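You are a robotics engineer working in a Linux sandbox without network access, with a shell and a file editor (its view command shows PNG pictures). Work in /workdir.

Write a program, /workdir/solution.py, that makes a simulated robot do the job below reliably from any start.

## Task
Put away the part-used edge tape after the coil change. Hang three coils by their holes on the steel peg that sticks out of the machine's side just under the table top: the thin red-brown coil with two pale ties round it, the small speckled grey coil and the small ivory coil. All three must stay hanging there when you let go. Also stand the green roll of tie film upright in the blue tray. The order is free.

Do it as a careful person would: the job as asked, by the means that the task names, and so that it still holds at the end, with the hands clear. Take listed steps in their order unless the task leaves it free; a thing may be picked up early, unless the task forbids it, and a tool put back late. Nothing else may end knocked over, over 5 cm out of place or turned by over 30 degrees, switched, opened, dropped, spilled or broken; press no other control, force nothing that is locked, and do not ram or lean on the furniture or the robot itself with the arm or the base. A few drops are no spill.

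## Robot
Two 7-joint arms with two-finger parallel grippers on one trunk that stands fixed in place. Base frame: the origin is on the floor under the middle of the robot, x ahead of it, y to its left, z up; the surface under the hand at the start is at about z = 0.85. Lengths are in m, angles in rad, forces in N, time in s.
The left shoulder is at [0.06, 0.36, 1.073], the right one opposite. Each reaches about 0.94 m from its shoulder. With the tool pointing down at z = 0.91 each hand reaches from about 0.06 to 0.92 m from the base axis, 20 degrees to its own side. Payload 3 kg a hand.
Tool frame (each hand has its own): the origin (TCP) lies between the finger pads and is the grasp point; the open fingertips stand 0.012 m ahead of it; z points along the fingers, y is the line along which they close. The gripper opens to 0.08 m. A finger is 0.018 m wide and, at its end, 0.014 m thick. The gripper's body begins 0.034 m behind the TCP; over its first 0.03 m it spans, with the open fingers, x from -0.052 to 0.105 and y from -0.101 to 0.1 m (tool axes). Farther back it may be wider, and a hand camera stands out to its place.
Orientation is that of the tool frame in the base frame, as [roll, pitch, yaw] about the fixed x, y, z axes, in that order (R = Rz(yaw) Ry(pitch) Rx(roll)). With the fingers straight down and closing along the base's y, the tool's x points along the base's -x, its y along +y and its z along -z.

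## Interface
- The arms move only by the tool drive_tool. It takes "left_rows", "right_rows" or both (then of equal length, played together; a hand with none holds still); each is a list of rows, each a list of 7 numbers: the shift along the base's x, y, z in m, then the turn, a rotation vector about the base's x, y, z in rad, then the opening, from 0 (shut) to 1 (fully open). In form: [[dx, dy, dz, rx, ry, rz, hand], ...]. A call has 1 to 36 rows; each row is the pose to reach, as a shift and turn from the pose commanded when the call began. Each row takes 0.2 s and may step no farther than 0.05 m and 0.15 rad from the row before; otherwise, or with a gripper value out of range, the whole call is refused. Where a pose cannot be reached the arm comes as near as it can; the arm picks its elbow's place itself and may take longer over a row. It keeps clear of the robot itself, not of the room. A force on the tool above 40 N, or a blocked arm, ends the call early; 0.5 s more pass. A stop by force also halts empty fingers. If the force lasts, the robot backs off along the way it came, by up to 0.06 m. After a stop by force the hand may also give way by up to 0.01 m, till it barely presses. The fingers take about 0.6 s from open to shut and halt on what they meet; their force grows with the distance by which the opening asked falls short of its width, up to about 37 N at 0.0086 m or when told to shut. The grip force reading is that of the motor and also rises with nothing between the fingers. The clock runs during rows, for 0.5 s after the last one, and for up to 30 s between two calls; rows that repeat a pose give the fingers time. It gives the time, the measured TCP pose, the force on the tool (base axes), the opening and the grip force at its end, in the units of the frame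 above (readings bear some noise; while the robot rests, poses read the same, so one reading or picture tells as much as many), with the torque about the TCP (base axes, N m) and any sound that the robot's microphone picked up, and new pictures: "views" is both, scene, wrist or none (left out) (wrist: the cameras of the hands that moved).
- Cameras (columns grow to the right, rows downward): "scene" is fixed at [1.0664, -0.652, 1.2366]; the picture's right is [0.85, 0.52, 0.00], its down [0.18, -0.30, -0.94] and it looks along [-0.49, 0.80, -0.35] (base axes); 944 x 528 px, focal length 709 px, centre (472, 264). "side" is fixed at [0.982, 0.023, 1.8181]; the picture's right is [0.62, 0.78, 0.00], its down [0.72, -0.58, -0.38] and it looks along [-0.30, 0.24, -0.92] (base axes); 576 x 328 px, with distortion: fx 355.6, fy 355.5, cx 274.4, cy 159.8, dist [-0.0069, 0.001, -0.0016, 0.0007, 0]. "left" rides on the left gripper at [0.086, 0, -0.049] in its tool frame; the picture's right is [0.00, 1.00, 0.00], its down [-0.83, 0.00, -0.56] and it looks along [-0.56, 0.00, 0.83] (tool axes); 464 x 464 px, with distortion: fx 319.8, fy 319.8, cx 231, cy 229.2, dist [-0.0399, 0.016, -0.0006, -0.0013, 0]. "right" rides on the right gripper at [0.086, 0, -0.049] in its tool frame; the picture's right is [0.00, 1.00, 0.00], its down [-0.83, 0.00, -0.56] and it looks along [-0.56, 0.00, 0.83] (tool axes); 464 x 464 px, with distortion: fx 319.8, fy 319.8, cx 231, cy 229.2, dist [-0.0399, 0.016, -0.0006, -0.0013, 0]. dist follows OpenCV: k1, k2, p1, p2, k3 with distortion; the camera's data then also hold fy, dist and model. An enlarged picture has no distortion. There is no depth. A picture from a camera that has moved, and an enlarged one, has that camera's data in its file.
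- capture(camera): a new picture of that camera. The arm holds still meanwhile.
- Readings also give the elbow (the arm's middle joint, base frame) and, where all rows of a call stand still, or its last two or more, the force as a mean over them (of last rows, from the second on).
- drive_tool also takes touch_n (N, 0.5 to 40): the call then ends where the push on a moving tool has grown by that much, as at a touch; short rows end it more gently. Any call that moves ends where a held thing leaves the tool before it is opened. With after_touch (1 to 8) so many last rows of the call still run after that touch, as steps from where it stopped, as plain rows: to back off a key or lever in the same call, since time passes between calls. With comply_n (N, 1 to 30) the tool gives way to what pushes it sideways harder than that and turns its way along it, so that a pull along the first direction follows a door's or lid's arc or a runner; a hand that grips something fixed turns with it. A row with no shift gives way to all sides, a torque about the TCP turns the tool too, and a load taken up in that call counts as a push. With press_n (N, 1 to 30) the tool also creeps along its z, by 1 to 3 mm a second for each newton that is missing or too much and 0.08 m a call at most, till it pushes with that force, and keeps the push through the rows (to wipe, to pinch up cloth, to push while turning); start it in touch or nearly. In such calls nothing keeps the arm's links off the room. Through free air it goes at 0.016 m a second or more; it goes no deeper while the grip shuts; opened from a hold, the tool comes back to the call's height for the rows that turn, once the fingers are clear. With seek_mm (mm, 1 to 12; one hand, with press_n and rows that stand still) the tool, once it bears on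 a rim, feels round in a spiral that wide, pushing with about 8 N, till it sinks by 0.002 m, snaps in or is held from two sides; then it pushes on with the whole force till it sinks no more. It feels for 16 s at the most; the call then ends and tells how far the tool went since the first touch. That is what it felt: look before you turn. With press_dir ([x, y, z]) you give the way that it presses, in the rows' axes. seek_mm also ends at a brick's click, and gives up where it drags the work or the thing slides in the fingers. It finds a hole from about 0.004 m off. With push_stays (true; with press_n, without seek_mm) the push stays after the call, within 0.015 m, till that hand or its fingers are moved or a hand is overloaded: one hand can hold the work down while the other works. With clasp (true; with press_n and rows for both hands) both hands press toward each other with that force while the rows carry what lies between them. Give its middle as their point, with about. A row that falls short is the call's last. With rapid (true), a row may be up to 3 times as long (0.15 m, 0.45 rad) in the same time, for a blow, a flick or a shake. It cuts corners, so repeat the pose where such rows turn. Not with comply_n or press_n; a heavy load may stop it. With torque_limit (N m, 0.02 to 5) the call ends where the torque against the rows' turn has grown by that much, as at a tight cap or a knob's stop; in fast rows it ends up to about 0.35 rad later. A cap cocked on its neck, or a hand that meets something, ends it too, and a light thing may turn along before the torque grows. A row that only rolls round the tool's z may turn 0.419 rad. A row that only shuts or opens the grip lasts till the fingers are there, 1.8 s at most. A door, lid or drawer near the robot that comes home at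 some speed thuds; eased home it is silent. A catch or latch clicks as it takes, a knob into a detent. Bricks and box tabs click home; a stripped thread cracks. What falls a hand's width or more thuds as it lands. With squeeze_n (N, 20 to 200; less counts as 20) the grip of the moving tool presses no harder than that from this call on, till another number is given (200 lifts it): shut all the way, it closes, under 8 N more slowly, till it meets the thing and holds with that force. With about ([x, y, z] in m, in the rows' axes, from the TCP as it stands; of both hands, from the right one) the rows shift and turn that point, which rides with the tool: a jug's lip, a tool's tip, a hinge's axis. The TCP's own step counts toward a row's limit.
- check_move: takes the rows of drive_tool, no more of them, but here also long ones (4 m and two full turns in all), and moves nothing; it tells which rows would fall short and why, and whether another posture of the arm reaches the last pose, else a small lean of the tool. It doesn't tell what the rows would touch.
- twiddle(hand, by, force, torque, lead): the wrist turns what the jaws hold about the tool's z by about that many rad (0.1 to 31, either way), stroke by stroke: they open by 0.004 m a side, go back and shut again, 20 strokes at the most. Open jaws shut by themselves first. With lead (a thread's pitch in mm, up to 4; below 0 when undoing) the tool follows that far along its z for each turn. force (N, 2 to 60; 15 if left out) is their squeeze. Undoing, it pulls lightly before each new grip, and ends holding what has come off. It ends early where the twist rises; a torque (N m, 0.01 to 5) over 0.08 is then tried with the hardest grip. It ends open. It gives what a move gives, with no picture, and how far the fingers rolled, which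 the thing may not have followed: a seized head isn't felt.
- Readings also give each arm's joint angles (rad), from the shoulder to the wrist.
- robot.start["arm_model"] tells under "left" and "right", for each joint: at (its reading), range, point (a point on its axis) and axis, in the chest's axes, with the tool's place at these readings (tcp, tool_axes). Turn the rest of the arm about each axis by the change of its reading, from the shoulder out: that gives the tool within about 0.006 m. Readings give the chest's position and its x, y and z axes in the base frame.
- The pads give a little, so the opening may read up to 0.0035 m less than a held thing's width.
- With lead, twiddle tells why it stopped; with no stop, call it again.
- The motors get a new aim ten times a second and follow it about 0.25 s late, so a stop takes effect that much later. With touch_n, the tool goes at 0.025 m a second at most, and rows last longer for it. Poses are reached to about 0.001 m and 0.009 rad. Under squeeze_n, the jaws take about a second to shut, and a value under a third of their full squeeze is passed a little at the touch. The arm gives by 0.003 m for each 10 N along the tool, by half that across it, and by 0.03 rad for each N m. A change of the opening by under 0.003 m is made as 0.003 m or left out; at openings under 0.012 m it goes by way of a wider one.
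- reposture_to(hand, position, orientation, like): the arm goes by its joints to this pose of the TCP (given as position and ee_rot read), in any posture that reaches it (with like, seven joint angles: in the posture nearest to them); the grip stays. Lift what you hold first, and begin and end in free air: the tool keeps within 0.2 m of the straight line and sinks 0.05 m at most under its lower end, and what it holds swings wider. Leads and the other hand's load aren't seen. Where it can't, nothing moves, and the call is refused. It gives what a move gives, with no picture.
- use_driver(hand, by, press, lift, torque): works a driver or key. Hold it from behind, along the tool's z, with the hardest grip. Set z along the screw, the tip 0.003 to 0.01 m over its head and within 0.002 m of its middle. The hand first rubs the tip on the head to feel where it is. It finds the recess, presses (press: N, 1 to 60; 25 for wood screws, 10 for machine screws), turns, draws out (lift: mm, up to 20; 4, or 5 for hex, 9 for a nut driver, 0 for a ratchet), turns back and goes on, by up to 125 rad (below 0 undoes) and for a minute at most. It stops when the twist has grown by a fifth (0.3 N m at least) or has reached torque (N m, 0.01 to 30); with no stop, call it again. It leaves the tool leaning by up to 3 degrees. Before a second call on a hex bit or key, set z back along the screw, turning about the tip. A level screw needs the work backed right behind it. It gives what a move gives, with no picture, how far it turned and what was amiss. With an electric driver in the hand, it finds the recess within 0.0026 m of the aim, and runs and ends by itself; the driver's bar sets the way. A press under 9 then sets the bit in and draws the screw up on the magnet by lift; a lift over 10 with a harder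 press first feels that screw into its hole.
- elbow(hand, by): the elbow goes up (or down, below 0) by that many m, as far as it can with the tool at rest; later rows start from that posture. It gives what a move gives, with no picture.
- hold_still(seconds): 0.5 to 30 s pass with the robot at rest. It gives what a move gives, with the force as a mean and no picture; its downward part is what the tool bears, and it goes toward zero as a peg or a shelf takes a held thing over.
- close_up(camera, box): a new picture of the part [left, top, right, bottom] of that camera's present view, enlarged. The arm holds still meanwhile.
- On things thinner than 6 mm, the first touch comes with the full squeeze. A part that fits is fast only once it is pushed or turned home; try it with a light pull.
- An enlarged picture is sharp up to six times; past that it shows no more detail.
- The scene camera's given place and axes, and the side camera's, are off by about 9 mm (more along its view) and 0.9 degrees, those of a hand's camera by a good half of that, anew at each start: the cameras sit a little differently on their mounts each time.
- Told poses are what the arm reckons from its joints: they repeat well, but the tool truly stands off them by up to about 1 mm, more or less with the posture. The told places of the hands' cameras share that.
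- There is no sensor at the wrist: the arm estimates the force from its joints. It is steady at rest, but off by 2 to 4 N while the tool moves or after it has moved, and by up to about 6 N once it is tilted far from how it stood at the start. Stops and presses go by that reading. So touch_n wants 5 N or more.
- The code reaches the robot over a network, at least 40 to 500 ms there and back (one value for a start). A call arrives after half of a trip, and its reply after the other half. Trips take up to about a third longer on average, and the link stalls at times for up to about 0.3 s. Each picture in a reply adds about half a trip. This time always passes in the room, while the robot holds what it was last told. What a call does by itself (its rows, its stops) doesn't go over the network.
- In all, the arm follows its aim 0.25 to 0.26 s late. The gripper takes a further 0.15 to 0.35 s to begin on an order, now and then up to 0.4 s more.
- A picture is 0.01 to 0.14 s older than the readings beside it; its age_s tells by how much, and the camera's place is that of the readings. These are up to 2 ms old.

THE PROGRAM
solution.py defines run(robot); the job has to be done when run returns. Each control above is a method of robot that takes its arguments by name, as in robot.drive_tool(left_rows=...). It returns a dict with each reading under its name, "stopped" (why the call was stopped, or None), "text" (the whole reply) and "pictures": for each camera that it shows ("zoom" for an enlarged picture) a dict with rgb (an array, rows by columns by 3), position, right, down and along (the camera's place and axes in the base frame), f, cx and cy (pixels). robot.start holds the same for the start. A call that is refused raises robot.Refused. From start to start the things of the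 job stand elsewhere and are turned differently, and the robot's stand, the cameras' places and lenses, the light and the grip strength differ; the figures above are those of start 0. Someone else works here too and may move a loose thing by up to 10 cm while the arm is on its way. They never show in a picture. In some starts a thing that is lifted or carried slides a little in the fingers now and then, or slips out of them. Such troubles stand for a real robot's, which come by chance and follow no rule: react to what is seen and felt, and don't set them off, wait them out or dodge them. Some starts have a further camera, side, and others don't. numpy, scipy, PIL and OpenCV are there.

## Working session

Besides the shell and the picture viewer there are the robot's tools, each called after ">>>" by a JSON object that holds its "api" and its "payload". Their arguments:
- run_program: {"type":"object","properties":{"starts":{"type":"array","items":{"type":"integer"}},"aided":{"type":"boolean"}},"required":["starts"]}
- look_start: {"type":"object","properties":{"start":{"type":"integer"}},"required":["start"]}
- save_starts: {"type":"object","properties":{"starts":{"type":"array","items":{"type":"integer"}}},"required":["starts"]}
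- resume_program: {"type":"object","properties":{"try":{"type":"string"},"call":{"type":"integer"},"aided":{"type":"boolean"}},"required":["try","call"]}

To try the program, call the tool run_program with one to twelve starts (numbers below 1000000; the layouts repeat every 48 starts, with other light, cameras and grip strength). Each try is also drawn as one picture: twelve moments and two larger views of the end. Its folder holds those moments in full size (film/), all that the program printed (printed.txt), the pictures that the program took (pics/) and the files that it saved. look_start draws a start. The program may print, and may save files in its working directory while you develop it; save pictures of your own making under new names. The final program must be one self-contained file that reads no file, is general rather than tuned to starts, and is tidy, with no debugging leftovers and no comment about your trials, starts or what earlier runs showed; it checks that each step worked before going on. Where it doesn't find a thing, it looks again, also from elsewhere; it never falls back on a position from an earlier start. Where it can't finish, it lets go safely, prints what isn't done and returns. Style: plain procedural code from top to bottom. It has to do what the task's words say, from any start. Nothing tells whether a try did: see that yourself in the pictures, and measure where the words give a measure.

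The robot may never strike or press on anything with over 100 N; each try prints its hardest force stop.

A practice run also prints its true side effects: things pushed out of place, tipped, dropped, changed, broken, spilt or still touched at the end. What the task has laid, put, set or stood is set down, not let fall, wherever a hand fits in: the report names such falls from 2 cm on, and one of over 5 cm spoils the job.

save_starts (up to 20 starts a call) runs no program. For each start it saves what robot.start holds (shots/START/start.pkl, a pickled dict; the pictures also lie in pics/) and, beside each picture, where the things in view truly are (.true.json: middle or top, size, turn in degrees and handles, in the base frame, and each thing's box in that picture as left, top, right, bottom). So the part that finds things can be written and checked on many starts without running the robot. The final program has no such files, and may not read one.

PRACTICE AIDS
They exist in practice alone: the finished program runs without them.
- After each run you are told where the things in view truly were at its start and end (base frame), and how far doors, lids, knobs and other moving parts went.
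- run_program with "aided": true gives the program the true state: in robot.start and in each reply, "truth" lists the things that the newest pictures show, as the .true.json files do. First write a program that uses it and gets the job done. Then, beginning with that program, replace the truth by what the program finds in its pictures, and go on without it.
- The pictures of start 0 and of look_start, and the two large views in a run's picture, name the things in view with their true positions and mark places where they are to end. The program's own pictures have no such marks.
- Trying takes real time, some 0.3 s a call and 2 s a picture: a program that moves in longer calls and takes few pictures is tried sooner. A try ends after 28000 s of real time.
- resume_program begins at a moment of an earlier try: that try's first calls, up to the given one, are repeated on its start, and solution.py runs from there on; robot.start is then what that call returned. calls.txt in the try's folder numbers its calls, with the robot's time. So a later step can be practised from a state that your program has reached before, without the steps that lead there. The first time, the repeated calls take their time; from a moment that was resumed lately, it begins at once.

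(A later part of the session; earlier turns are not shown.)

```bash
cd /workdir; cat dev/p_head.py dev/p_motion.py dev/p_plan.py
```

```text
"""Hang three tape coils on the machine's peg and stand the green film roll in the blue tray.

Everything is found with the cameras on the hands. The right hand hangs the coils; the left hand brings
it those that it can't reach and sees to the roll. Each step is checked by sight or touch and tried anew
if it didn't work.
"""
from itertools import product, takewhile

import cv2
import numpy as np
from scipy import ndimage
from scipy.spatial import cKDTree
from scipy.spatial.transform import Rotation

UP = np.array([0.0, 0.0, 1.0])
TABLE = 0.85

# Sizes of the things. "outer" and "inner" are radii, "wall" is what the jaws read, "grasp" the TCP's height.
COILS = {
    "red": dict(outer=0.1275, inner=0.0995, height=0.022, wall=0.029, grasp=0.014),
    "grey": dict(outer=0.0943, inner=0.0752, height=0.018, wall=0.018, grasp=0.014),
    "ivory": dict(outer=0.0833, inner=0.0683, height=0.032, wall=0.018, grasp=0.019),
}
ROLL_RADIUS, ROLL_HEIGHT = 0.03, 0.072
CORE_AT_TOP, CORE_AT_FOOT = 0.011, 0.0093
TRAY_HALF, TRAY_RIM, TRAY_FLOOR, OVER_RIM = np.array([0.085, 0.06]), 0.045, 0.005, 0.006
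JAR, LID, CUP = dict(outer=0.043, height=0.112), dict(outer=0.036, height=0.131), dict(outer=0.039, height=0.08)
OBSTACLES = [*COILS.items(), ("roll", dict(outer=0.04, height=ROLL_HEIGHT)), ("jar", JAR), ("jar", LID), ("cup", CUP)]
CLUTTER_HEIGHT = 0.035
THINGS = [*COILS, "roll", "tray"]

# The peg is a rod that rises toward its free end, where a stud stands on it. Lengths count from the stud's top.
PEG_DEPTH, PEG_RISE, PEG_LENGTH = 0.093, np.radians(5), 0.118
STUD_RADIUS, STUD_HEIGHT = 0.007, 0.013

PARK = {"left": (0.30, 0.60, 1.15), "right": (0.38, -0.42, 1.15)}
LOOKOUTS = [("right", 0.65, -0.10), ("left", 0.65, 0.36), ("right", 0.65, -0.35), ("left", 0.80, 0.20),
            ("right", 0.75, 0.10), ("left", 0.75, 0.55)]
HANGING_POSTURE = [-0.55, 1.2, 0.5, 2.15, 2.05, 1.2, -0.35]

readings = {}   # the robot's latest readings
arms = {}       # per hand: its kinematics and its camera's mount
aim = {}        # per hand: the pose last commanded
opening = {}    # per hand: the opening last commanded
held = {}       # the present grip: hand, width, gap to open to, and the poses it has come through
places = {}     # where things were last seen
world = {}      # what else is known of the scene and the job


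class Setback(Exception):
    """A step did not work out."""


# ---------------------------------------------------------------- geometry

def unit(a):
    return np.asarray(a, float) / np.linalg.norm(a)


def level(a):
    return np.array([a[0], a[1], 0.0])


def at_height(p, z):
    return np.array([p[0], p[1], z])


def turn(axis, angle):
    x, y, z = axis
    k = np.array([[0, -z, y], [z, 0, -x], [-y, x, 0]])
    return np.eye(3) + np.sin(angle) * k + (1 - np.cos(angle)) * k @ k


def rotvec(matrix):
    return Rotation.from_matrix(matrix).as_rotvec()


def circle(count):
    angles = np.linspace(0, 2 * np.pi, count, endpoint=False)
    return np.column_stack([np.cos(angles), np.sin(angles), 0 * angles])


def grid(centre, half, step):
    """Points round `centre` at its height, in rows and columns."""
    x, y = np.meshgrid(*[np.arange(-half, half + 1e-6, step)] * 2)
    return centre + np.stack([x, y, 0 * x], -1)


def tool_axes(closing, pointing):
    """The tool's axes as columns, from the line of closing and the way the fingers point."""
    z = unit(pointing)
    y = unit(closing - z * (z @ closing))
    return np.column_stack([np.cross(y, z), y, z])


# ---------------------------------------------------------------- the arms' kinematics

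def read_arm(start, hand):
    model, chest = start["arm_model"][hand], np.array(start["chest position"])
    left, _, right = np.linalg.svd(np.array(model["tool_axes"]).T)
    low, high = np.array(model["range"]).T
    camera, (p, axes) = start["pictures"][hand], pose(hand)
    return dict(at=np.array(model["at"]), low=low, high=high, points=np.array(model["point"]) + chest,
                axes=[unit(a) for a in model["axis"]], tcp=np.array(model["tcp"]) + chest, tool=left @ right,
                camera=(np.array(camera["position"]) - p) @ axes, view=np.array(camera["along"]) @ axes,
                camera_error=np.zeros(6))


def forward(hand, q):
    """The tool's place and axes, and the joints' points and axes, at these joint angles."""
    arm, rot, shift = arms[hand], np.eye(3), np.zeros(3)
    points, axes = np.zeros((7, 3)), np.zeros((7, 3))
    for i in range(7):
        points[i], axes[i] = rot @ arm["points"][i] + shift, rot @ arm["axes"][i]
        rot = rot @ turn(arm["axes"][i], q[i] - arm["at"][i])
        shift = points[i] - rot @ arm["points"][i]
    return rot @ arm["tcp"] + shift, rot @ arm["tool"], points, axes


def inverse(hand, p, axes, like):
    """Joint angles near `like` that put the tool at this pose, clear of their ends; else None."""
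    low, high = arms[hand]["low"] + 0.08, arms[hand]["high"] - 0.08
    low[3] = 0.55
    q = np.clip(like, low, high)
    for _ in range(60):
        now, rot, points, joint_axes = forward(hand, q)
        error = np.r_[p - now, 0.3 * rotvec(axes @ rot.T)]
        if np.linalg.norm(error) < 5e-4:
            return q
        jacobian = np.vstack([np.cross(joint_axes, now - points).T, 0.3 * joint_axes.T])
        step = jacobian.T @ np.linalg.solve(jacobian @ jacobian.T + 2e-4 * np.eye(6), error)
        q = np.clip(q + step * min(1.0, 0.3 / np.abs(step).max()), low, high)
    return None


def shoulder(hand):
    return arms[hand]["points"][0]


def outward(hand, p):
    return unit(level(p - shoulder(hand)))


def posture(hand, p, axes):
    """Joint angles for a pose with the fingers pointing down or forward and down, elbow up."""
    out = outward(hand, p)
    sign = arms[hand]["axes"][0][2]
    pitch = np.arctan2(axes[:, 2] @ out, -axes[2, 2])
    yaw = np.arctan2(-axes[:, 1] @ out, axes[:, 1] @ np.cross(UP, out))
    wrist = (-sign * yaw + 3.9) % (2 * np.pi) - 3.9
    return inverse(hand, p, axes, [sign * np.arctan2(out[1], out[0]), 0.4, 0, 1.7, 0, 1.0 - pitch, wrist])


# ---------------------------------------------------------------- moving

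def note(reply):
    readings.update(reply)
    return reply


def pose(hand):
    return (np.array(readings[hand + "_position"]),
            Rotation.from_euler("xyz", readings[hand + "_ee_rot"]).as_matrix())


def joints(hand):
    return np.array(readings[hand + "_joint angles"])


def width(hand):
    return readings[hand + "_grip_width"]


def follow(robot, hand, path, **options):
    """Drive through a list of poses; True if the tool came to the last one unhindered."""
    for first in range(0, len(path), 36):
        part = path[first:first + 36]
        p0, axes0 = aim[hand]
        rows = [np.r_[p - p0, rotvec(axes @ axes0.T), opening[hand]].tolist() for p, axes in part]
        reply = note(robot.drive_tool(**{hand + "_rows": rows}, **options))
        trace(hand, part[-1], reply)  #DEV
        if reply["stopped"] or np.linalg.norm(pose(hand)[0] - part[-1][0]) > 0.005:
            aim[hand] = pose(hand)
            return False
        aim[hand] = part[-1]
    return True


def eased(steps):
    """Fractions of a way that begins and ends gently, in steps of 1 / `steps` at the most."""
    n = max(1, int(np.ceil(1.5 * steps)))
    s = np.arange(1, n + 1) / n
    return s * s * (3 - 2 * s)


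def line(start, end, step):
    (p0, axes0), (p1, axes1) = start, end
    swing = rotvec(axes1 @ axes0.T)
    steps = max(np.linalg.norm(p1 - p0) / step, np.linalg.norm(swing) / 0.13)
    return [(p0 + s * (p1 - p0), Rotation.from_rotvec(s * swing).as_matrix() @ axes0) for s in eased(steps)]


def joint_line(hand, q0, q1):
    """The tool's poses while all joints go evenly from one posture to another."""
    poses = [forward(hand, q0 + s * (q1 - q0))[:2] for s in np.linspace(0, 1, 21)]
    steps = max(max(np.linalg.norm(p1 - p0) / 0.035, np.linalg.norm(rotvec(axes1 @ axes0.T)) / 0.125)
                for (p0, axes0), (p1, axes1) in zip(poses, poses[1:]))
    return [forward(hand, q0 + s * (q1 - q0))[:2] for s in eased(20 * steps)]


def move(robot, hand, p, axes=None, step=0.04, **options):
    """Go straight to a pose; True if the tool got there unhindered."""
    goal = (np.array(p, float), aim[hand][1] if axes is None else axes)
    return follow(robot, hand, line(aim[hand], goal, step), **options)


def feel(robot, hand, p, axes=None, force=7):
    """Go straight to a pose, slowly and only as far as the first touch; True if there was none."""
    return move(robot, hand, p, axes, step=0.007, touch_n=force)


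def travel(robot, hand, p, axes):
    """Take the arm by its joints to a pose in free air."""
    p = np.array(p, float)
    q = posture(hand, p, axes)
    if q is None:
        raise Setback("the %s hand can't reach a place it needs" % hand)
    try:
        reply = note(robot.reposture_to(hand=hand, position=p.tolist(), like=q.tolist(),
                                        orientation=Rotation.from_matrix(axes).as_euler("xyz").tolist()))
    except robot.Refused as why:
        raise Setback("the %s arm found no way: %s" % (hand, why))
    trace(hand, (p, axes), reply)  #DEV
    if reply["stopped"] or np.linalg.norm(pose(hand)[0] - p) > 0.005:
        aim[hand] = pose(hand)
        raise Setback("the %s arm was stopped on its way" % hand)
    aim[hand] = (p, axes)


def set_fingers(robot, hand, gap, **options):
    opening[hand] = float(np.clip(gap / 0.08, 0, 1))
    follow(robot, hand, [aim[hand]], **options)


def overhead(hand, p):
    """A place clear of everything on the table, over p or a little nearer where the arm is stretched."""
    back = np.clip(np.linalg.norm(level(p - shoulder(hand))) - 0.72, 0, 0.06)
    return at_height(p, TABLE + 0.21) - back * outward(hand, p)


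def rise(robot, hand):
    if aim[hand][0][2] < TABLE + 0.2:
        move(robot, hand, overhead(hand, aim[hand][0]))


def park(robot, hand):
    if np.linalg.norm(aim[hand][0] - PARK[hand]) > 0.01:
        rise(robot, hand)
        travel(robot, hand, PARK[hand], tool_axes(np.array([0.0, 1.0, 0.0]), -UP))


def make_way_for(robot, hand):
    park(robot, "left" if hand == "right" else "right")


# ---------------------------------------------------------------- choosing grips and ways

def hand_points(gap):
    """Points on the hand's outline, in the tool frame; the first eight are the fingertips."""
    fingers = [(x, side * (gap / 2 + y), z) for y, z in ((0, 0.012), (0.014, 0.012), (0.02, -0.012), (0.026, -0.034))
               for x in (-0.009, 0.009) for side in (-1, 1)]
    body = [(side * x, y, z) for x, z in ((0.018, -0.034), (0.029, -0.04), (0.03, -0.07), (0.03, -0.1))
            for y in np.linspace(-0.101, 0.101, 11) for side in (-1, 1)]
    camera = list(product((-0.052, 0.065, 0.105), (-0.022, 0.022), (-0.036, -0.08)))
    wrist = [way + z * UP for way in 0.055 * circle(8) for z in (-0.12, -0.165, -0.21)]
    return np.array(fingers + body + camera + wrist)


def room(points, apart_from):
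    """How far points are from the nearest thing on the table, one thing left out."""
    height = points[..., 2] - TABLE
    gaps = np.full(height.shape, 1.0)
    for name, shape in OBSTACLES:
        if name in places and name != apart_from:
            out = np.linalg.norm(points[..., :2] - places[name][:2], axis=-1)
            beside = np.maximum(out - shape["outer"], shape.get("inner", -1) - out)
            gaps = np.minimum(gaps, np.maximum(beside, height - shape["height"]))
    if "tray" in places:
        local = (points - places["tray"]) @ world["tray axes"]
        beside = np.abs(np.max(np.abs(local[..., :2]) - TRAY_HALF + 0.002, axis=-1)) - 0.002
        gaps = np.minimum(gaps, np.maximum(beside, height - TRAY_RIM))
    low = height < CLUTTER_HEIGHT + 0.02
    if "clutter" in world and low.any():
        beside = world["clutter"].query(points[low][:, :2], distance_upper_bound=0.03)[0]
        gaps[low] = np.minimum(gaps[low], np.maximum(beside, height[low] - CLUTTER_HEIGHT))
    return gaps


def stand_off(p, axes):
    """Where the hand waits before it goes in to a grip, and where it goes after letting go."""
    return p - 0.05 * axes[..., 2] + 0.02 * UP


def spare_reach(hand, p, axes):
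    """How much farther the arm could stretch at these poses."""
    to_wrist = p - 0.2104 * axes[:, :, 2] - shoulder(hand)
    along = np.sum(to_wrist * axes[:, :, 2], 1)
    return 0.7187 - np.hypot(along, np.sqrt(np.sum(to_wrist ** 2, 1) - along ** 2) - 0.088)


def grip_costs(hand, name, p, axes, gap):
    """0 for grips with room round the hand, more for tight ones, infinite for those that can't be had or
    that would take in a second thing."""
    costs = np.full(len(p), np.inf)
    points = p[:, None] + np.einsum("nij,kj->nki", axes, hand_points(gap))
    able = (points[:, :8, 2].min(1) > TABLE + 0.0015) & (points[:, 8:, 2].min(1) > TABLE + 0.008)
    able &= np.minimum(spare_reach(hand, p, axes), spare_reach(hand, stand_off(p, axes), axes)) > 0.002
    if able.any():
        way_in = (stand_off(p, axes) - p)[able, None]
        gaps = np.min([room(points[able] + s * way_in, name).min(1) for s in (0, 0.33, 0.66, 1)], 0)
        across = np.linspace(points[able][:, [4, 6]], points[able][:, [5, 7]], 30)
        gaps[room(across, name).min((0, 2)) < 0.0005] = -1
        costs[able] = np.interp(gaps, (-0.01, 0.006, 0.02), (0.06, 0.014, 0), left=np.inf)
    for failed_p, failed_axes in world["failed grips"]:
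        alike = (np.linalg.norm(p - failed_p, axis=1) < 0.03) & (np.einsum("nij,ij->n", axes, failed_axes) > 2.9)
        costs += 0.01 * alike
    return costs


def arm_is_clear(hand, q, name):
    """Whether forearm and wrist keep off everything; the forearm bulges to one side at the wrist."""
    _, _, points, axes = forward(hand, q)
    spine = np.vstack([np.linspace(points[3], points[5], 12), np.linspace(points[5], points[6], 3)])
    rim = points[5] + (0.04 * circle(12) + 0.125 * UP) @ tool_axes(axes[4], -axes[5]).T
    bulge = np.linspace(rim, rim + 0.06 * axes[5] + 0.5 * (points[3] - points[5]), 5).reshape(-1, 3)
    return all(min(room(part, name).min(), part[:, 2].min() - TABLE) > needed
               for part, needed in ((spine, 0.067), (bulge, 0.012)))


def reaches(hand, q, path, name):
    """Whether the arm can go from this posture along a path."""
    for p, axes in path:
        q = inverse(hand, p, axes, q)
        if q is None or not arm_is_clear(hand, q, name):
            return False
    return True


def raised(grip, lift):
    return grip[0] + lift * UP, grip[1]


def lowest_way(hand, name, body, grip, goal, lifts):
    """The corners of a way from a grip to over a goal for a thing, given by points on it: at the first of
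    these heights as far as there is room, then at the next that will do. None if there is no such way."""
    p, axes = grip
    q = posture(hand, overhead(hand, stand_off(p, axes)), axes)
    if q is None or not reaches(hand, q, [(stand_off(p, axes), axes), grip], name):
        return None
    points = np.vstack([(body - p) @ axes, hand_points(0.06)])
    needed = np.clip(room(p + points @ axes.T, name).min() - 0.001, 0.004, 0.011)
    across = [grip] + line(grip, goal, 0.015)
    way, step = [raised(grip, lifts[0])], 0
    for lift in lifts:
        swept = np.array([at + lift * UP + points @ turned.T for at, turned in across])
        tight = (room(swept, name).min(1) < needed) | (swept[..., 2].min(1) < TABLE + 0.008)
        if not tight[step:].any():
            way += [raised(across[step], lift)] * (lift > lifts[0]) + [raised(goal, lift)]
            path = [at for leg in zip([grip] + way, way + [goal]) for at in line(*leg, 0.05)]
            return way if reaches(hand, q, path, name) else None
        if lift == lifts[0] and np.argmax(tight) > 4:
            step = np.argmax(tight) - 1
            way.append(raised(across[step], lift))
    return None


def coil_gap(name):
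    return COILS[name]["wall"] + 0.034


def coil_grip(hand, name, centre, out, lean=0.0):
    """The pose for a grip on a lying coil's wall, with the coil's centre in the direction `out`."""
    height = max(COILS[name]["grasp"], 0.014 + (coil_gap(name) / 2 + 0.014) * np.sin(lean))
    return (at_height(centre - mid_radius(name) * out, TABLE + height),
            tool_axes(out if hand == "left" else -out, np.sin(lean) * out - np.cos(lean) * UP))


def plan_coil(hand, name, centre, out, leans):
    """A grip on the coil from which it can be carried to `centre`: grip, way and goal; else None."""
    ring, start = COILS[name], places[name]
    choices = list(product(np.arange(-8, 9) * 0.2, leans))
    grips = [coil_grip(hand, name, start, turn(UP, angle) @ outward(hand, start), lean) for angle, lean in choices]
    p, axes = map(np.array, zip(*grips))
    costs = grip_costs(hand, name, p, axes, coil_gap(name)) + np.abs(choices) @ (0.003, 0.04)
    costs[p[:, 2] > TABLE + ring["height"] + 0.005] = np.inf
    for i in np.argsort(costs)[:np.isfinite(costs).sum()]:
        goal = coil_grip(hand, name, centre, out, choices[i][1])
        way = lowest_way(hand, name, start + ring["outer"] * circle(32), grips[i], goal, (0.045, 0.06, 0.1, 0.15))
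        if way:
            return grips[i], way, goal
    return None


def free_spot(name, radius, wish):
    """The free place on the table behind the peg at which `wish` is least."""
    inward, side = world["inward"], np.cross(UP, world["inward"])
    spots = [at_height(on_peg(PEG_LENGTH), TABLE) + (radius + 0.015 + u) * inward + v * side
             for u in np.arange(0, 0.26, 0.02) for v in np.arange(-0.1, 0.19, 0.02)]
    disc = np.vstack([share * radius * circle(24) for share in (0.3, 0.65, 1)])
    return min(spots, key=lambda spot: wish(spot) - 20 * min(room(spot + disc, name).min(), 0.02))


def roll_holds(closed):
    """Ways to hold the standing roll, as poses about its centre before any turn round its axis, and their costs.
    The hand tilts back to reach far. It may lean aside to get past something tall, but the roll then comes to
    sit square in the closed fingers. The last holds are by the ends."""
    holds, tilts = [], np.radians([-40, -30, 0, 15, 25, 30, 35, 45, 55, 65, 75, 90])
    shorts = (0, 0.005, 0.01, 0.015) if world["roll axis"][2] else (0, 0.005, 0.01)
    for tilt, lean, short, up in product(tilts, (0, 0.35), shorts, (0, 0.014, 0.021, 0.027)):
        p, axes = np.array([-short, 0, up]), turn((0, 1, 0), -tilt) @ np.diag([1.0, -1, -1])
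        cost = 0.004 * abs(tilt) + 0.06 * lean + 0.6 * short + 0.3 * abs(up - 0.021)
        leaning = (p - (0, 0.012 * lean, 0), turn((1, 0, 0), lean) @ axes)
        if np.min((roll_points() - leaning[0]) @ leaning[1][:, 2]) > -0.031 and (lean == 0 or 0 <= tilt < 0.8):
            holds.append((p, axes, cost) if closed else (*leaning, cost))
    by_ends = tool_axes(UP, np.array([1.0, 0, 0]))
    return holds + [(np.array([-short, 0, 0]), by_ends, 0.01 + 0.1 * short) for short in (0.005, 0.027)]


def frame_along(axis):
    return tool_axes(np.array([0.0, 1, 0]) if axis[2] else UP, axis)


def roll_grips(centre, axis, closed):
    """Poses and costs for each hold from either end (rows) at each turn round the roll's axis (columns)."""
    rows = []
    for end, (p, axes, cost) in product((1, -1), roll_holds(closed)):
        spins = frame_along(end * axis) @ Rotation.from_rotvec(np.outer(np.arange(48) * np.pi / 24, UP)).as_matrix()
        rows.append((centre + spins @ p, spins @ axes, [cost / 2]))
    p, axes, costs = map(np.array, zip(*rows))
    costs = costs + grip_costs("left", "roll", p.reshape(-1, 3), axes.reshape(-1, 3, 3), 0.08).reshape(p.shape[:2])
    askew = np.abs(axes[..., 1] @ outward("left", centre)) + np.abs(axes[..., 2, 1])
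    return p, axes, costs + 0.002 * askew


def step_down_at_rim(way, grip, goal):
    """Let a way into the tray come down once the roll's edge is over the rim, so that it is never high over the
    tray's floor. None if there is no room for that."""
    offset, low = (places["roll"] - grip[0]) @ grip[1], TRAY_RIM - TRAY_FLOOR + OVER_RIM
    if way[-1][0][2] - goal[0][2] < low:
        return way
    p, axes = next(at for at in line(*way[-2:], 0.003) if in_tray(at[0] + at[1] @ offset, 0.012))
    entry = (at_height(p, goal[0][2]), axes)
    body = entry[0] + (places["roll"] + roll_points() @ frame_along(world["roll axis"]).T - grip[0]) @ grip[1] @ axes.T
    rest = lowest_way("left", "roll", body, entry, goal, [low])
    return rest and way[:-1] + [(p, axes)] + rest


def plan_roll_to(place, place_axis, most, lifts):
    """The best grip, way and goal that bring the roll to this place at a cost of `most` or less; else None."""
    centre, axis = places["roll"], world["roll axis"]
    body = centre + roll_points() @ frame_along(axis).T
    p, axes, costs = roll_grips(centre, axis, closed=False)
    goal_p, goal_axes, goal_costs = roll_grips(place, place_axis, closed=True)
    swing = np.arccos(np.clip((np.einsum("hsij,htij->hst", axes, goal_axes) - 1) / 2, -1, 1))
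    totals = costs[:, :, None] + goal_costs[:, None] + 0.002 * swing
    for _ in range(400):
        h, s, t = np.unravel_index(np.argmin(totals), totals.shape)
        if totals[h, s, t] > most:
            break
        grip, goal = (p[h, s], axes[h, s]), (goal_p[h, t], goal_axes[h, t])
        way = lowest_way("left", "roll", body, grip, goal, lifts)
        if way and in_tray(place):
            way = step_down_at_rim(way, grip, goal) or (way if most > 0.05 else None)
        if way:
            H = (2 * roll_holds(False))[h]  #DEV
            report('plan', 'roll', np.r_[H[0], np.degrees(np.arccos(-H[1][2, 2])), way[-1][0][2] - goal[0][2], len(way), costs[h, s], goal_costs[h, t], _, in_tray(place), place_axis[2]], totals[h, s, t])  #DEV
            return grip, way, goal
        totals[h, s] += 0.001
        totals[h, s, t] = np.inf
    return None


def plan_roll():
    """The roll's next move: best into the tray, else upright onto a free spot, else to lie there so that it
    can be stood up. Gives grip, way and goal, and the roll's centre and axis after it; else None."""
    spot = free_spot("roll", 0.11, lambda c: np.linalg.norm(c - places["tray"])
                     + 3 * abs(np.linalg.norm(level(c - shoulder("left"))) - 0.62))
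    into_tray = (places["tray"] + (TRAY_FLOOR + ROLL_HEIGHT / 2) * UP, UP)
    upright = (spot + ROLL_HEIGHT / 2 * UP, UP)
    lying = [(spot + ROLL_RADIUS * UP, turn(UP, angle) @ -outward("left", spot))
             for angle in (0, 1.5, -1.5) if world["roll axis"][2] <= 0]
    moves = [(into_tray, 0.02)] + [(end, 0.035) for end in [upright, *lying]]
    for (place, axis), most in moves + [(end, 0.08) for end in [upright, into_tray, *lying]]:
        there = np.linalg.norm(place - places["roll"]) < 0.04 and axis @ world["roll axis"] > 0.9
        lifts = (0.015, 0.065) + (0.1, 0.15) * (most > 0.02)
        plan = None if there else plan_roll_to(place, axis, most, lifts)
        if plan:
            return plan, place, axis
    return None
```

```bash
cd /workdir; cat dev/p_trace.py; cat runs/026_start116/printed.txt | head -50; grep -n "" runs/026_start116/trace.txt | cut -c1-220 | sed -n '60,175p'
```

```text
import pickle as _pickle, traceback as _tb
_log = open('trace.txt', 'w')
_print = print
_LOG = []
_TR = {}
_NAMES = {'red': 'red-brown tape coil', 'grey': 'small grey tape coil', 'ivory': 'small ivory tape coil', 'roll': 'green tie film roll', 'tray': 'offcut tray', 'peg': 'coil peg'}
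def print(*a, **k):
    _print(*a, file=_log, flush=True)
    _print(*a)
def _f(a, n=3): return ' '.join('%.*f' % (n, x) for x in a)
def trace(hand, goal, reply):
    p, R = pose(hand)
    who = [f.name for f in _tb.extract_stack()[:-1] if f.name not in ('follow', 'move', 'carry', 'run', 'attempt', '<genexpr>')][-2:]
    _print('  %s t%.0f %s p %s e %.1f/%.3f q %s F %s w %.4f g%.0f %s' % (hand[0], readings['t'], '>'.join(who), _f(p), 1000 * np.linalg.norm(p - goal[0]),
          np.linalg.norm(rotvec(R @ goal[1].T)), _f(joints(hand), 2), _f(readings[hand + '_wrist_force'], 0), width(hand), readings[hand + '_grip_force'],
          (reply['stopped'] or '')[:110]), [l[:110] for l in reply['text'].split('\n') if 'sound' in l or 'reach' in l or 'heard' in l] or '', file=_log, flush=True)
def keep(hand, pic):
    who = [f.name for f in _tb.extract_stack()[:-2] if f.name not in ('look', '<listcomp>')][-1]
    _LOG.append(dict(tag=who, hand=hand, pic={k: v for k, v in pic.items() if k != 'clear'}, pose=pose(hand), width=width(hand), known=dict(_TR), shift=arms[hand]['camera_error'].copy()))
    _print('PIC', len(_LOG) - 1, who, hand, file=_log, flush=True)
def report(kind, name, value, fit):
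    t = _TR.get(_NAMES.get(name))
    err = ''
    if t is not None and kind not in ('plan', 'thread'):
        d = value - np.array(t.get('centre', t.get('top')))
        if name == 'peg': d = np.array([[.7071, .7071, 0], [-.7071, .7071, 0], [0, 0, 1]]) @ d
        err = 'err ' + _f(1000 * d, 0)
    _print('SEE', kind, name, _f(value), '%.2f' % fit, err, file=_log, flush=True)
def begin(robot):
    capture = robot.capture
    def wrapped(camera):
        r = capture(camera=camera)
        for t in r.get('truth') or []: _TR[t['name']] = t
        return r
    robot.capture = wrapped
    for t in robot.start.get('truth') or []: _TR[t['name']] = t
def finish(robot):
    _pickle.dump((_LOG, dict(places), {k: v for k, v in world.items()}), open('log2.pkl', 'wb'))
    _print('t %.0f, %d pictures' % (readings['t'], len(_LOG)))
setback in hang_coil grey: it slipped
setback in hang_coil red: it sags and pries the fingers apart
setback in hang_coil red: it slipped
setback in hang_coil ivory: it slipped
not done: the red coil doesn't hang on the peg
t 462, 43 pictures
60:SEE coil grey 0.671 -0.199 0.868 0.41 err 1 0 9
61:SEE coil ivory 0.786 0.079 0.882 0.36 err 1 1 16
62:SEE tray tray 0.579 0.283 0.850 0.36 err 1 9 -4
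63:  r t63 look>travel p 0.447 -0.293 0.901 e 0.4/0.003 q 0.21 -0.13 -0.04 2.75 -0.01 0.53 0.19 F 0 -0 2 w 0.0800 g0  
64:PIC 13 locate_peg right
65:  r t66 look>travel p 0.458 -0.321 0.901 e 0.6/0.005 q 0.14 -0.12 -0.04 2.72 -0.00 0.54 -0.68 F 0 0 1 w 0.0800 g0  
66:PIC 14 locate_peg right
67:  r t68 look>travel p 0.486 -0.333 0.901 e 0.3/0.002 q 0.17 -0.04 -0.11 2.63 -0.01 0.55 -1.52 F -1 -0 1 w 0.0800 g0  
68:PIC 15 locate_peg right
69:SEE stud peg 0.465 -0.314 0.775 0.47 err -60 -1 18
70:  r t71 locate_peg>rise p 0.486 -0.333 1.060 e 0.4/0.003 q 0.06 -0.35 0.00 2.47 0.00 1.02 -1.52 F 2 -1 -1 w 0.0800 g0  
71:  r t74 look>travel p 0.574 -0.224 1.072 e 0.5/0.006 q 0.16 -0.05 0.10 2.12 0.01 1.06 -0.01 F 1 -1 1 w 0.0800 g0  
72:PIC 16 locate_coil right
73:SEE coil grey 0.669 -0.199 0.868 0.45 err -1 0 9
74:  r t78 approach>travel p 0.587 -0.220 1.060 e 0.5/0.004 q 0.17 0.01 0.09 2.09 -0.00 1.05 -1.57 F -1 -1 2 w 0.0800 g0  
75:  r t80 take_coil>approach p 0.587 -0.220 0.933 e 0.7/0.004 q 0.27 0.18 -0.01 2.22 0.00 0.74 -1.57 F 0 -0 3 w 0.0520 g0  
76:PIC 17 approach right
77:SEE coil grey 0.671 -0.199 0.868 0.46 err 1 -0 9
78:  r t84 take>feel p 0.590 -0.221 0.864 e 0.2/0.004 q 0.26 0.33 -0.01 2.23 0.00 0.59 -1.57 F 0 -1 2 w 0.0520 g0  
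79:  r t86 take>set_fingers p 0.590 -0.221 0.864 e 0.1/0.003 q 0.26 0.33 -0.01 2.23 0.00 0.59 -1.57 F 1 -1 2 w 0.0181 g22  
80:  r t88 carry_across>carry_to p 0.589 -0.221 0.909 e 0.3/0.007 q 0.26 0.23 -0.00 2.22 -0.00 0.69 -1.57 F -1 -1 -2 w 0.0181 g21  
81:  r t90 carry_across>carry_to p 0.586 -0.263 0.909 e 0.5/0.003 q 0.14 0.20 0.04 2.27 -0.01 0.67 -2.16 F 1 1 1 w 0.0000 g17 stopped in row 7 (right hand): the held thing left the tool; the commanded pose is now the mea
82:setback in hang_coil grey: it slipped
83:  r t91 recover>set_fingers p 0.587 -0.263 0.909 e 0.1/0.000 q 0.14 0.20 0.04 2.27 -0.01 0.68 -2.16 F 1 1 1 w 0.0000 g17  
84:  r t92 recover>set_fingers p 0.587 -0.263 0.909 e 0.1/0.000 q 0.14 0.20 0.04 2.27 -0.01 0.68 -2.16 F 1 1 1 w 0.0524 g0  
85:  r t94 recover>rise p 0.587 -0.263 1.060 e 0.2/0.002 q 0.13 -0.02 0.05 2.13 0.00 1.04 -2.17 F 1 -1 -0 w 0.0524 g0  
86:  r t98 look>travel p 0.572 -0.223 1.072 e 0.5/0.006 q 0.14 -0.05 0.12 2.13 0.01 1.06 -0.00 F 0 -2 0 w 0.0524 g0  
87:  r t99 look>set_fingers p 0.572 -0.223 1.072 e 0.5/0.006 q 0.14 -0.05 0.12 2.13 0.01 1.06 -0.00 F 0 -2 0 w 0.0800 g0  
88:PIC 18 locate_coil right
89:SEE coil grey 0.646 -0.212 0.868 0.43 err -1 -1 9
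90:  r t104 approach>travel p 0.565 -0.232 1.060 e 0.6/0.005 q 0.17 -0.07 0.07 2.18 0.01 1.03 -1.58 F 0 0 0 w 0.0800 g0  
91:  r t105 take_coil>approach p 0.565 -0.232 0.934 e 0.6/0.005 q 0.17 0.12 0.07 2.31 -0.01 0.71 -1.56 F 0 -0 2 w 0.0520 g0  
92:PIC 19 approach right
93:SEE coil grey 0.650 -0.212 0.868 0.38 err 3 -1 9
94:  r t110 take>feel p 0.568 -0.233 0.864 e 0.2/0.005 q 0.24 0.27 0.01 2.32 0.00 0.55 -1.57 F 1 -0 3 w 0.0520 g0  
95:  r t111 take>set_fingers p 0.568 -0.233 0.864 e 0.2/0.005 q 0.24 0.27 0.01 2.32 0.00 0.55 -1.57 F 1 -0 3 w 0.0189 g21  
96:  r t113 carry_across>carry_to p 0.568 -0.233 0.909 e 0.5/0.006 q 0.23 0.17 0.01 2.31 0.00 0.66 -1.57 F 1 0 -2 w 0.0189 g20  
97:  r t115 carry_across>carry_to p 0.587 -0.263 0.909 e 0.4/0.004 q 0.13 0.20 0.05 2.27 -0.01 0.67 -2.16 F 0 0 -1 w 0.0189 g20  
98:  r t118 hang_coil>carry_to p 0.422 -0.427 1.000 e 0.7/0.003 q -0.06 -0.46 -0.13 2.73 -0.08 0.87 -2.48 F 1 0 -2 w 0.0178 g21  
99:  r t126 hang_coil>thread p 0.429 -0.406 0.790 e 0.5/0.009 q -0.31 0.51 -0.24 2.45 1.25 1.35 -0.80 F 2 -1 2 w 0.0175 g21  
100:  r t130 hang_coil>thread p 0.469 -0.429 0.727 e 0.2/0.005 q -0.51 0.85 -0.13 2.37 1.75 1.59 -0.06 F 4 -0 0 w 0.0175 g21  
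101:  r t132 thread>carry_to p 0.502 -0.397 0.723 e 0.3/0.007 q -0.47 0.86 -0.06 2.34 1.85 1.54 -0.04 F 3 -2 0 w 0.0175 g21  
102:  r t135 push>carry_by_feel p 0.537 -0.361 0.719 e 0.4/0.004 q -0.42 0.88 0.02 2.29 1.94 1.48 -0.03 F 4 -2 0 w 0.0175 g22  
103:  r t138 lower>carry_by_feel p 0.534 -0.363 0.680 e 17.6/0.004 q -0.43 1.00 0.01 2.20 1.94 1.50 -0.06 F 3 0 -0 w 0.0177 g21 stopped in row 10 (right hand): the force on the tool changed by as much as was asked; the c
104:  r t139 thread>carry_to p 0.535 -0.364 0.686 e 0.7/0.008 q -0.43 0.98 0.01 2.22 1.94 1.49 -0.06 F 4 -0 -1 w 0.0175 g21  
105:  r t144 push>carry_by_feel p 0.589 -0.311 0.681 e 1.3/0.006 q -0.35 1.02 0.11 2.11 2.06 1.39 -0.03 F 3 -1 1 w 0.0175 g21  
106:  r t145 lower>carry_by_feel p 0.589 -0.311 0.674 e 17.6/0.002 q -0.36 1.04 0.11 2.09 2.05 1.40 -0.03 F 5 0 0 w 0.0177 g21 stopped in row 4 (right hand): the force on the tool changed by as much as was asked; the com
107:SEE thread grey 0.111 0.112 -0.004 -0.004 0.00 
108:  r t147 thread>set_fingers p 0.589 -0.310 0.674 e 0.2/0.001 q -0.36 1.04 0.11 2.09 2.06 1.40 -0.03 F 4 0 2 w 0.0516 g0  
109:  r t150 hang_coil>thread p 0.467 -0.432 0.689 e 0.9/0.008 q -0.55 0.97 -0.10 2.28 1.75 1.58 -0.10 F 4 0 2 w 0.0516 g0  
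110:  r t152 hang_coil>hangs p 0.395 -0.441 0.786 e 0.3/0.004 q -0.57 0.64 -0.23 2.60 1.59 1.62 -0.09 F 4 -1 -0 w 0.0796 g0  
111:PIC 20 hangs right
112:SEE hanging grey 0.531 -0.247 0.681 0.34 err -2 -3 2
113:  r t161 hang_coil>hangs p 0.372 -0.409 0.908 e 0.6/0.007 q -0.26 -0.14 -0.11 2.69 0.46 1.09 -1.83 F 0 -1 0 w 0.0796 g0  
114:  r t166 hang_coil>hangs p 0.422 -0.428 1.000 e 0.8/0.005 q -0.14 -0.45 -0.04 2.73 -0.03 0.87 -2.52 F -0 -1 -1 w 0.0796 g0  
115:  r t167 hangs>rise p 0.422 -0.427 1.060 e 0.6/0.003 q -0.13 -0.55 -0.05 2.63 -0.03 1.06 -2.51 F -0 -1 0 w 0.0796 g0  
116:  r t171 look>travel p 0.426 -0.034 1.072 e 0.2/0.006 q 0.72 -0.17 0.01 2.26 -0.00 1.05 0.01 F 0 -2 1 w 0.0796 g0  
117:PIC 21 locate_coil right
118:SEE coil red 0.502 0.032 0.872 0.39 err 1 -0 11
119:SEE tray tray 0.579 0.282 0.850 0.38 err 1 8 -4
120:SEE roll roll 0.873 0.203 0.886 0.25 err 9 3 0
121:  r t176 approach>travel p 0.417 -0.043 1.060 e 0.4/0.004 q 0.74 -0.20 -0.01 2.32 -0.01 1.02 -1.56 F -0 1 1 w 0.0796 g0  
122:  r t177 take_coil>approach p 0.417 -0.043 0.934 e 0.5/0.005 q 0.73 0.01 -0.00 2.46 -0.01 0.68 -1.56 F -1 0 2 w 0.0625 g0  
123:PIC 22 approach right
124:SEE coil red 0.503 0.032 0.872 0.30 err 2 0 11
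125:  r t182 take>feel p 0.418 -0.043 0.865 e 0.5/0.006 q 0.72 0.17 0.01 2.48 -0.01 0.49 -1.56 F 0 -0 3 w 0.0625 g0  
126:  r t184 take>set_fingers p 0.418 -0.044 0.864 e 0.7/0.004 q 0.72 0.17 0.01 2.48 -0.01 0.49 -1.56 F 1 -1 3 w 0.0298 g21  
127:  r t186 carry_across>carry_to p 0.418 -0.044 0.909 e 0.6/0.010 q 0.71 0.07 0.01 2.46 -0.00 0.62 -1.57 F -0 -0 -6 w 0.0301 g21  
128:  r t190 carry_across>carry_to p 0.566 -0.284 0.909 e 1.0/0.009 q 0.36 0.15 -0.21 2.35 0.05 0.64 -2.24 F -0 1 -4 w 0.0319 g21  
129:setback in hang_coil red: it sags and pries the fingers apart
130:  r t191 recover>set_fingers p 0.566 -0.284 0.909 e 0.5/0.004 q 0.36 0.15 -0.21 2.35 0.05 0.64 -2.24 F 1 1 -4 w 0.0319 g21  
131:  r t194 recover>retrace p 0.433 -0.069 0.909 e 0.7/0.009 q 0.62 0.05 0.04 2.48 0.00 0.61 -1.65 F 1 -2 -5 w 0.0319 g21  
132:  r t198 recover>retrace p 0.418 -0.043 0.871 e 11.2/0.004 q 0.65 0.15 0.07 2.48 -0.02 0.51 -1.56 F 0 -1 -3 w 0.0295 g20 stopped in row 9 (right hand): the force on the tool changed by as much as was asked; the comma
133:  r t199 let_go>set_fingers p 0.418 -0.043 0.871 e 0.2/0.002 q 0.65 0.15 0.07 2.48 -0.02 0.51 -1.56 F 0 -0 0 w 0.0625 g0  
134:  r t201 recover>let_go p 0.417 -0.043 0.942 e 0.9/0.002 q 0.64 -0.01 0.08 2.46 0.00 0.69 -1.57 F 1 -0 -0 w 0.0625 g0  
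135:  r t203 let_go>rise p 0.417 -0.043 1.060 e 0.9/0.002 q 0.64 -0.20 0.09 2.32 0.02 1.01 -1.59 F -0 -1 -1 w 0.0625 g0  
136:  r t206 look>travel p 0.426 -0.035 1.072 e 0.4/0.004 q 0.74 -0.17 -0.01 2.27 -0.01 1.04 0.01 F 0 0 -0 w 0.0625 g0  
137:  r t207 look>set_fingers p 0.426 -0.035 1.072 e 0.3/0.004 q 0.74 -0.17 -0.01 2.27 -0.01 1.04 0.01 F 0 0 -0 w 0.0800 g0  
138:PIC 23 locate_coil right
139:SEE coil red 0.499 0.035 0.872 0.41 err 0 0 11
140:SEE tray tray 0.579 0.282 0.850 0.39 err 1 8 -4
141:SEE roll roll 0.872 0.202 0.886 0.29 err 8 2 0
142:  r t211 approach>travel p 0.392 -0.002 1.059 e 0.8/0.007 q 0.85 -0.16 -0.02 2.29 -0.01 1.02 -1.08 F 3 -1 2 w 0.0800 g0  
143:  r t212 take_coil>approach p 0.393 -0.002 0.934 e 0.7/0.005 q 0.83 0.04 -0.01 2.42 -0.00 0.69 -1.08 F -0 0 2 w 0.0630 g0  
144:PIC 24 approach right
145:SEE coil red 0.500 0.035 0.872 0.33 err 1 -0 11
146:  r t217 take>feel p 0.393 -0.002 0.864 e 0.6/0.005 q 0.82 0.20 -0.00 2.44 -0.00 0.50 -1.08 F 0 -0 2 w 0.0630 g0  
147:  r t219 take>set_fingers p 0.393 -0.002 0.864 e 0.5/0.006 q 0.82 0.20 -0.00 2.44 -0.00 0.50 -1.07 F 0 -0 2 w 0.0295 g21  
148:  r t221 carry_across>carry_to p 0.393 -0.003 0.909 e 0.7/0.018 q 0.81 0.09 0.01 2.42 0.01 0.65 -1.09 F 1 -1 -6 w 0.0288 g21  
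149:  r t225 carry_across>carry_to p 0.567 -0.284 0.908 e 0.8/0.004 q 0.39 0.15 -0.24 2.35 0.06 0.65 -2.25 F 0 0 -6 w 0.0291 g20  
150:  r t228 hang_coil>carry_to p 0.422 -0.427 1.000 e 0.6/0.006 q 0.21 -0.49 -0.41 2.72 -0.24 0.89 -2.35 F 2 0 -6 w 0.0293 g21  
151:  r t230 hang_coil>thread p 0.418 -0.435 0.981 e 194.0/2.830 q 0.18 -0.40 -0.42 2.69 -0.15 0.93 -2.17 F -0 -0 2 w 0.0000 g16 stopped in row 9 (right hand): the held thing left the tool; the commanded pose is now the 
152:setback in hang_coil red: it slipped
153:  r t231 recover>set_fingers p 0.418 -0.435 0.981 e 0.3/0.003 q 0.19 -0.41 -0.42 2.69 -0.15 0.93 -2.17 F -0 -0 1 w 0.0000 g16  
154:  r t233 recover>set_fingers p 0.418 -0.435 0.981 e 0.2/0.003 q 0.19 -0.41 -0.42 2.69 -0.15 0.93 -2.17 F -0 -0 1 w 0.0634 g0  
155:  r t236 recover>retrace p 0.459 -0.390 0.976 e 0.3/0.003 q 0.30 -0.33 -0.38 2.66 -0.17 0.79 -2.31 F -1 -2 1 w 0.0634 g0  
156:  r t238 recover>rise p 0.459 -0.390 1.060 e 0.3/0.004 q 0.29 -0.47 -0.35 2.55 -0.18 1.04 -2.29 F 0 0 -2 w 0.0634 g0  
157:  r t242 look>travel p 0.424 -0.031 1.072 e 0.5/0.005 q 0.68 -0.17 0.05 2.25 0.01 1.06 -0.00 F 1 -1 1 w 0.0634 g0  
158:  r t243 look>set_fingers p 0.424 -0.031 1.072 e 0.5/0.005 q 0.68 -0.17 0.05 2.25 0.01 1.05 -0.00 F 1 -1 1 w 0.0800 g0  
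159:PIC 25 locate_coil right
160:SEE tray tray 0.579 0.282 0.850 0.36 err 1 8 -4
161:SEE roll roll 0.872 0.203 0.886 0.26 err 8 3 0
162:  r t246 look>travel p 0.455 -0.145 1.196 e 0.7/0.004 q 0.50 -0.35 0.00 2.12 0.00 1.37 -0.84 F 0 2 -0 w 0.0800 g0  
163:PIC 26 locate_coil right
164:SEE coil ivory 0.787 0.078 0.882 0.30 err 2 0 16
165:SEE tray tray 0.580 0.283 0.850 0.22 err 2 9 -4
166:  r t250 look>travel p 0.316 0.012 1.196 e 0.5/0.006 q 0.96 -0.35 0.00 2.12 0.00 1.37 0.84 F 0 -1 1 w 0.0800 g0  
167:PIC 27 locate_coil right
168:SEE coil ivory 0.787 0.079 0.882 0.35 err 2 1 16
169:SEE tray tray 0.583 0.280 0.850 0.22 err 5 6 -4
170:SEE roll roll 0.871 0.201 0.886 0.07 err 7 1 0
171:  r t253 look>travel p 0.398 -0.099 1.296 e 0.5/0.006 q 0.64 -0.38 0.01 1.89 0.01 1.63 0.65 F -1 1 -1 w 0.0800 g0  
172:PIC 28 survey right
173:SEE coil ivory 0.786 0.079 0.882 0.35 err 1 1 16
174:SEE tray tray 0.579 0.283 0.850 0.32 err 1 9 -4
175:  r t257 park>travel p 0.380 -0.420 1.150 e 0.5/0.003 q -0.18 -0.75 -0.01 2.54 -0.00 1.35 -0.18 F -0 0 0 w 0.0800 g0  
```

```bash
cd /workdir; ls runs/026_start116 runs/026_start116/film; cat /tmp/t22.py; grep -n "" runs/026_start116/trace.txt | cut -c1-200 | grep -n "left the tool\|setback"
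```

```text
runs/026_start116:
calls.txt
film
film.png
log2.pkl
pics
printed.txt
solution.py
trace.txt

runs/026_start116/film:
00_0s.png
01_30s.png
02_49s.png
03_78s.png
04_104s.png
05_135s.png
06_161s.png
07_206s.png
08_257s.png
09_321s.png
10_382s.png
11_462s.png
import glob,re
rows=[]
for f in sorted(glob.glob('/workdir/runs/012*/trace.txt')+glob.glob('/workdir/runs/016*/trace.txt')+glob.glob('/workdir/runs/02*/trace.txt')):
    cur=None; name=None
    for l in open(f):
        if l.startswith('SEE coil'): name=l.split()[2]
        m=re.match(r'  r t(\d+) (\S+) p (\S+) (\S+) (\S+) .* F (\S+) (\S+) (\S+) w (\S+) g(\d+)',l)
        if m:
            t,who=int(m[1]),m[2]; w=float(m[9])*1000
            if who=='take>set_fingers': cur=dict(f=f.split('/')[-2],name=name,t0=t,w=[w],g=m[10],ph=[],Fz=[float(m[8])],end='?'); 
            elif cur and who in('carry_across>carry_to','hang_coil>carry_to','hang_coil>thread'):
                cur['w'].append(w); cur['ph'].append(who); cur['Fz'].append(float(m[8])); cur['t']=t-cur['t0']; cur['p']=m[3],m[4],m[5]
        if cur and l.startswith('SEE thread'): cur['end']='ok %s'%l.split()[5]; rows.append(cur); cur=None
        if cur and l.startswith('setback'):
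            if cur['ph']: cur['end']='SLIP '+cur['ph'][-1]+' t%d'%cur['t']; rows.append(cur)
            cur=None
for n in('red','grey','ivory'):
    R=[r for r in rows if r['name']==n]; print(n,len(R),sum('SLIP' in r['end'] for r in R))
    for r in R:
        k=[i for i,p in enumerate(r['ph']) if p=='carry_across>carry_to'][-1]+1
        if 'SLIP hang' in r['end'] or ('ok' in r['end'] and abs(r['w'][k]-r['w'][0])>.9): print('  ',r['f'],'g'+r['g'],[round(w,1) for w in r['w']],r['Fz'],r['end'])
print([r['end'].split()[-1] for r in rows if 'SLIP' in r['end']])
print()
for r in sorted([r for r in rows if r['name']=='red' and int(r['g'])<=26],key=lambda r:int(r['g'])): print('  ',r['f'],'g'+r['g'],[round(w,1) for w in r['w']],r['Fz'],r['end'])
import collections
print(sorted({r['f'].split('start')[1]:int(r['g']) for r in rows}.values()))
81:81:  r t90 carry_across>carry_to p 0.586 -0.263 0.909 e 0.5/0.003 q 0.14 0.20 0.04 2.27 -0.01 0.67 -2.16 F 1 1 1 w 0.0000 g17 stopped in row 7 (right hand): the held thing left the tool; the commanded
82:82:setback in hang_coil grey: it slipped
129:129:setback in hang_coil red: it sags and pries the fingers apart
151:151:  r t230 hang_coil>thread p 0.418 -0.435 0.981 e 194.0/2.830 q 0.18 -0.40 -0.42 2.69 -0.15 0.93 -2.17 F -0 -0 2 w 0.0000 g16 stopped in row 9 (right hand): the held thing left the tool; the comman
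152:152:setback in hang_coil red: it slipped
222:222:  r t340 carry_across>carry_to p 0.722 0.038 0.914 e 0.5/0.002 q 0.52 0.91 0.04 1.08 -0.04 1.15 -1.55 F 1 -0 -1 w 0.0000 g15 stopped in row 4 (right hand): the held thing left the tool; the comman
223:223:setback in hang_coil ivory: it slipped
```

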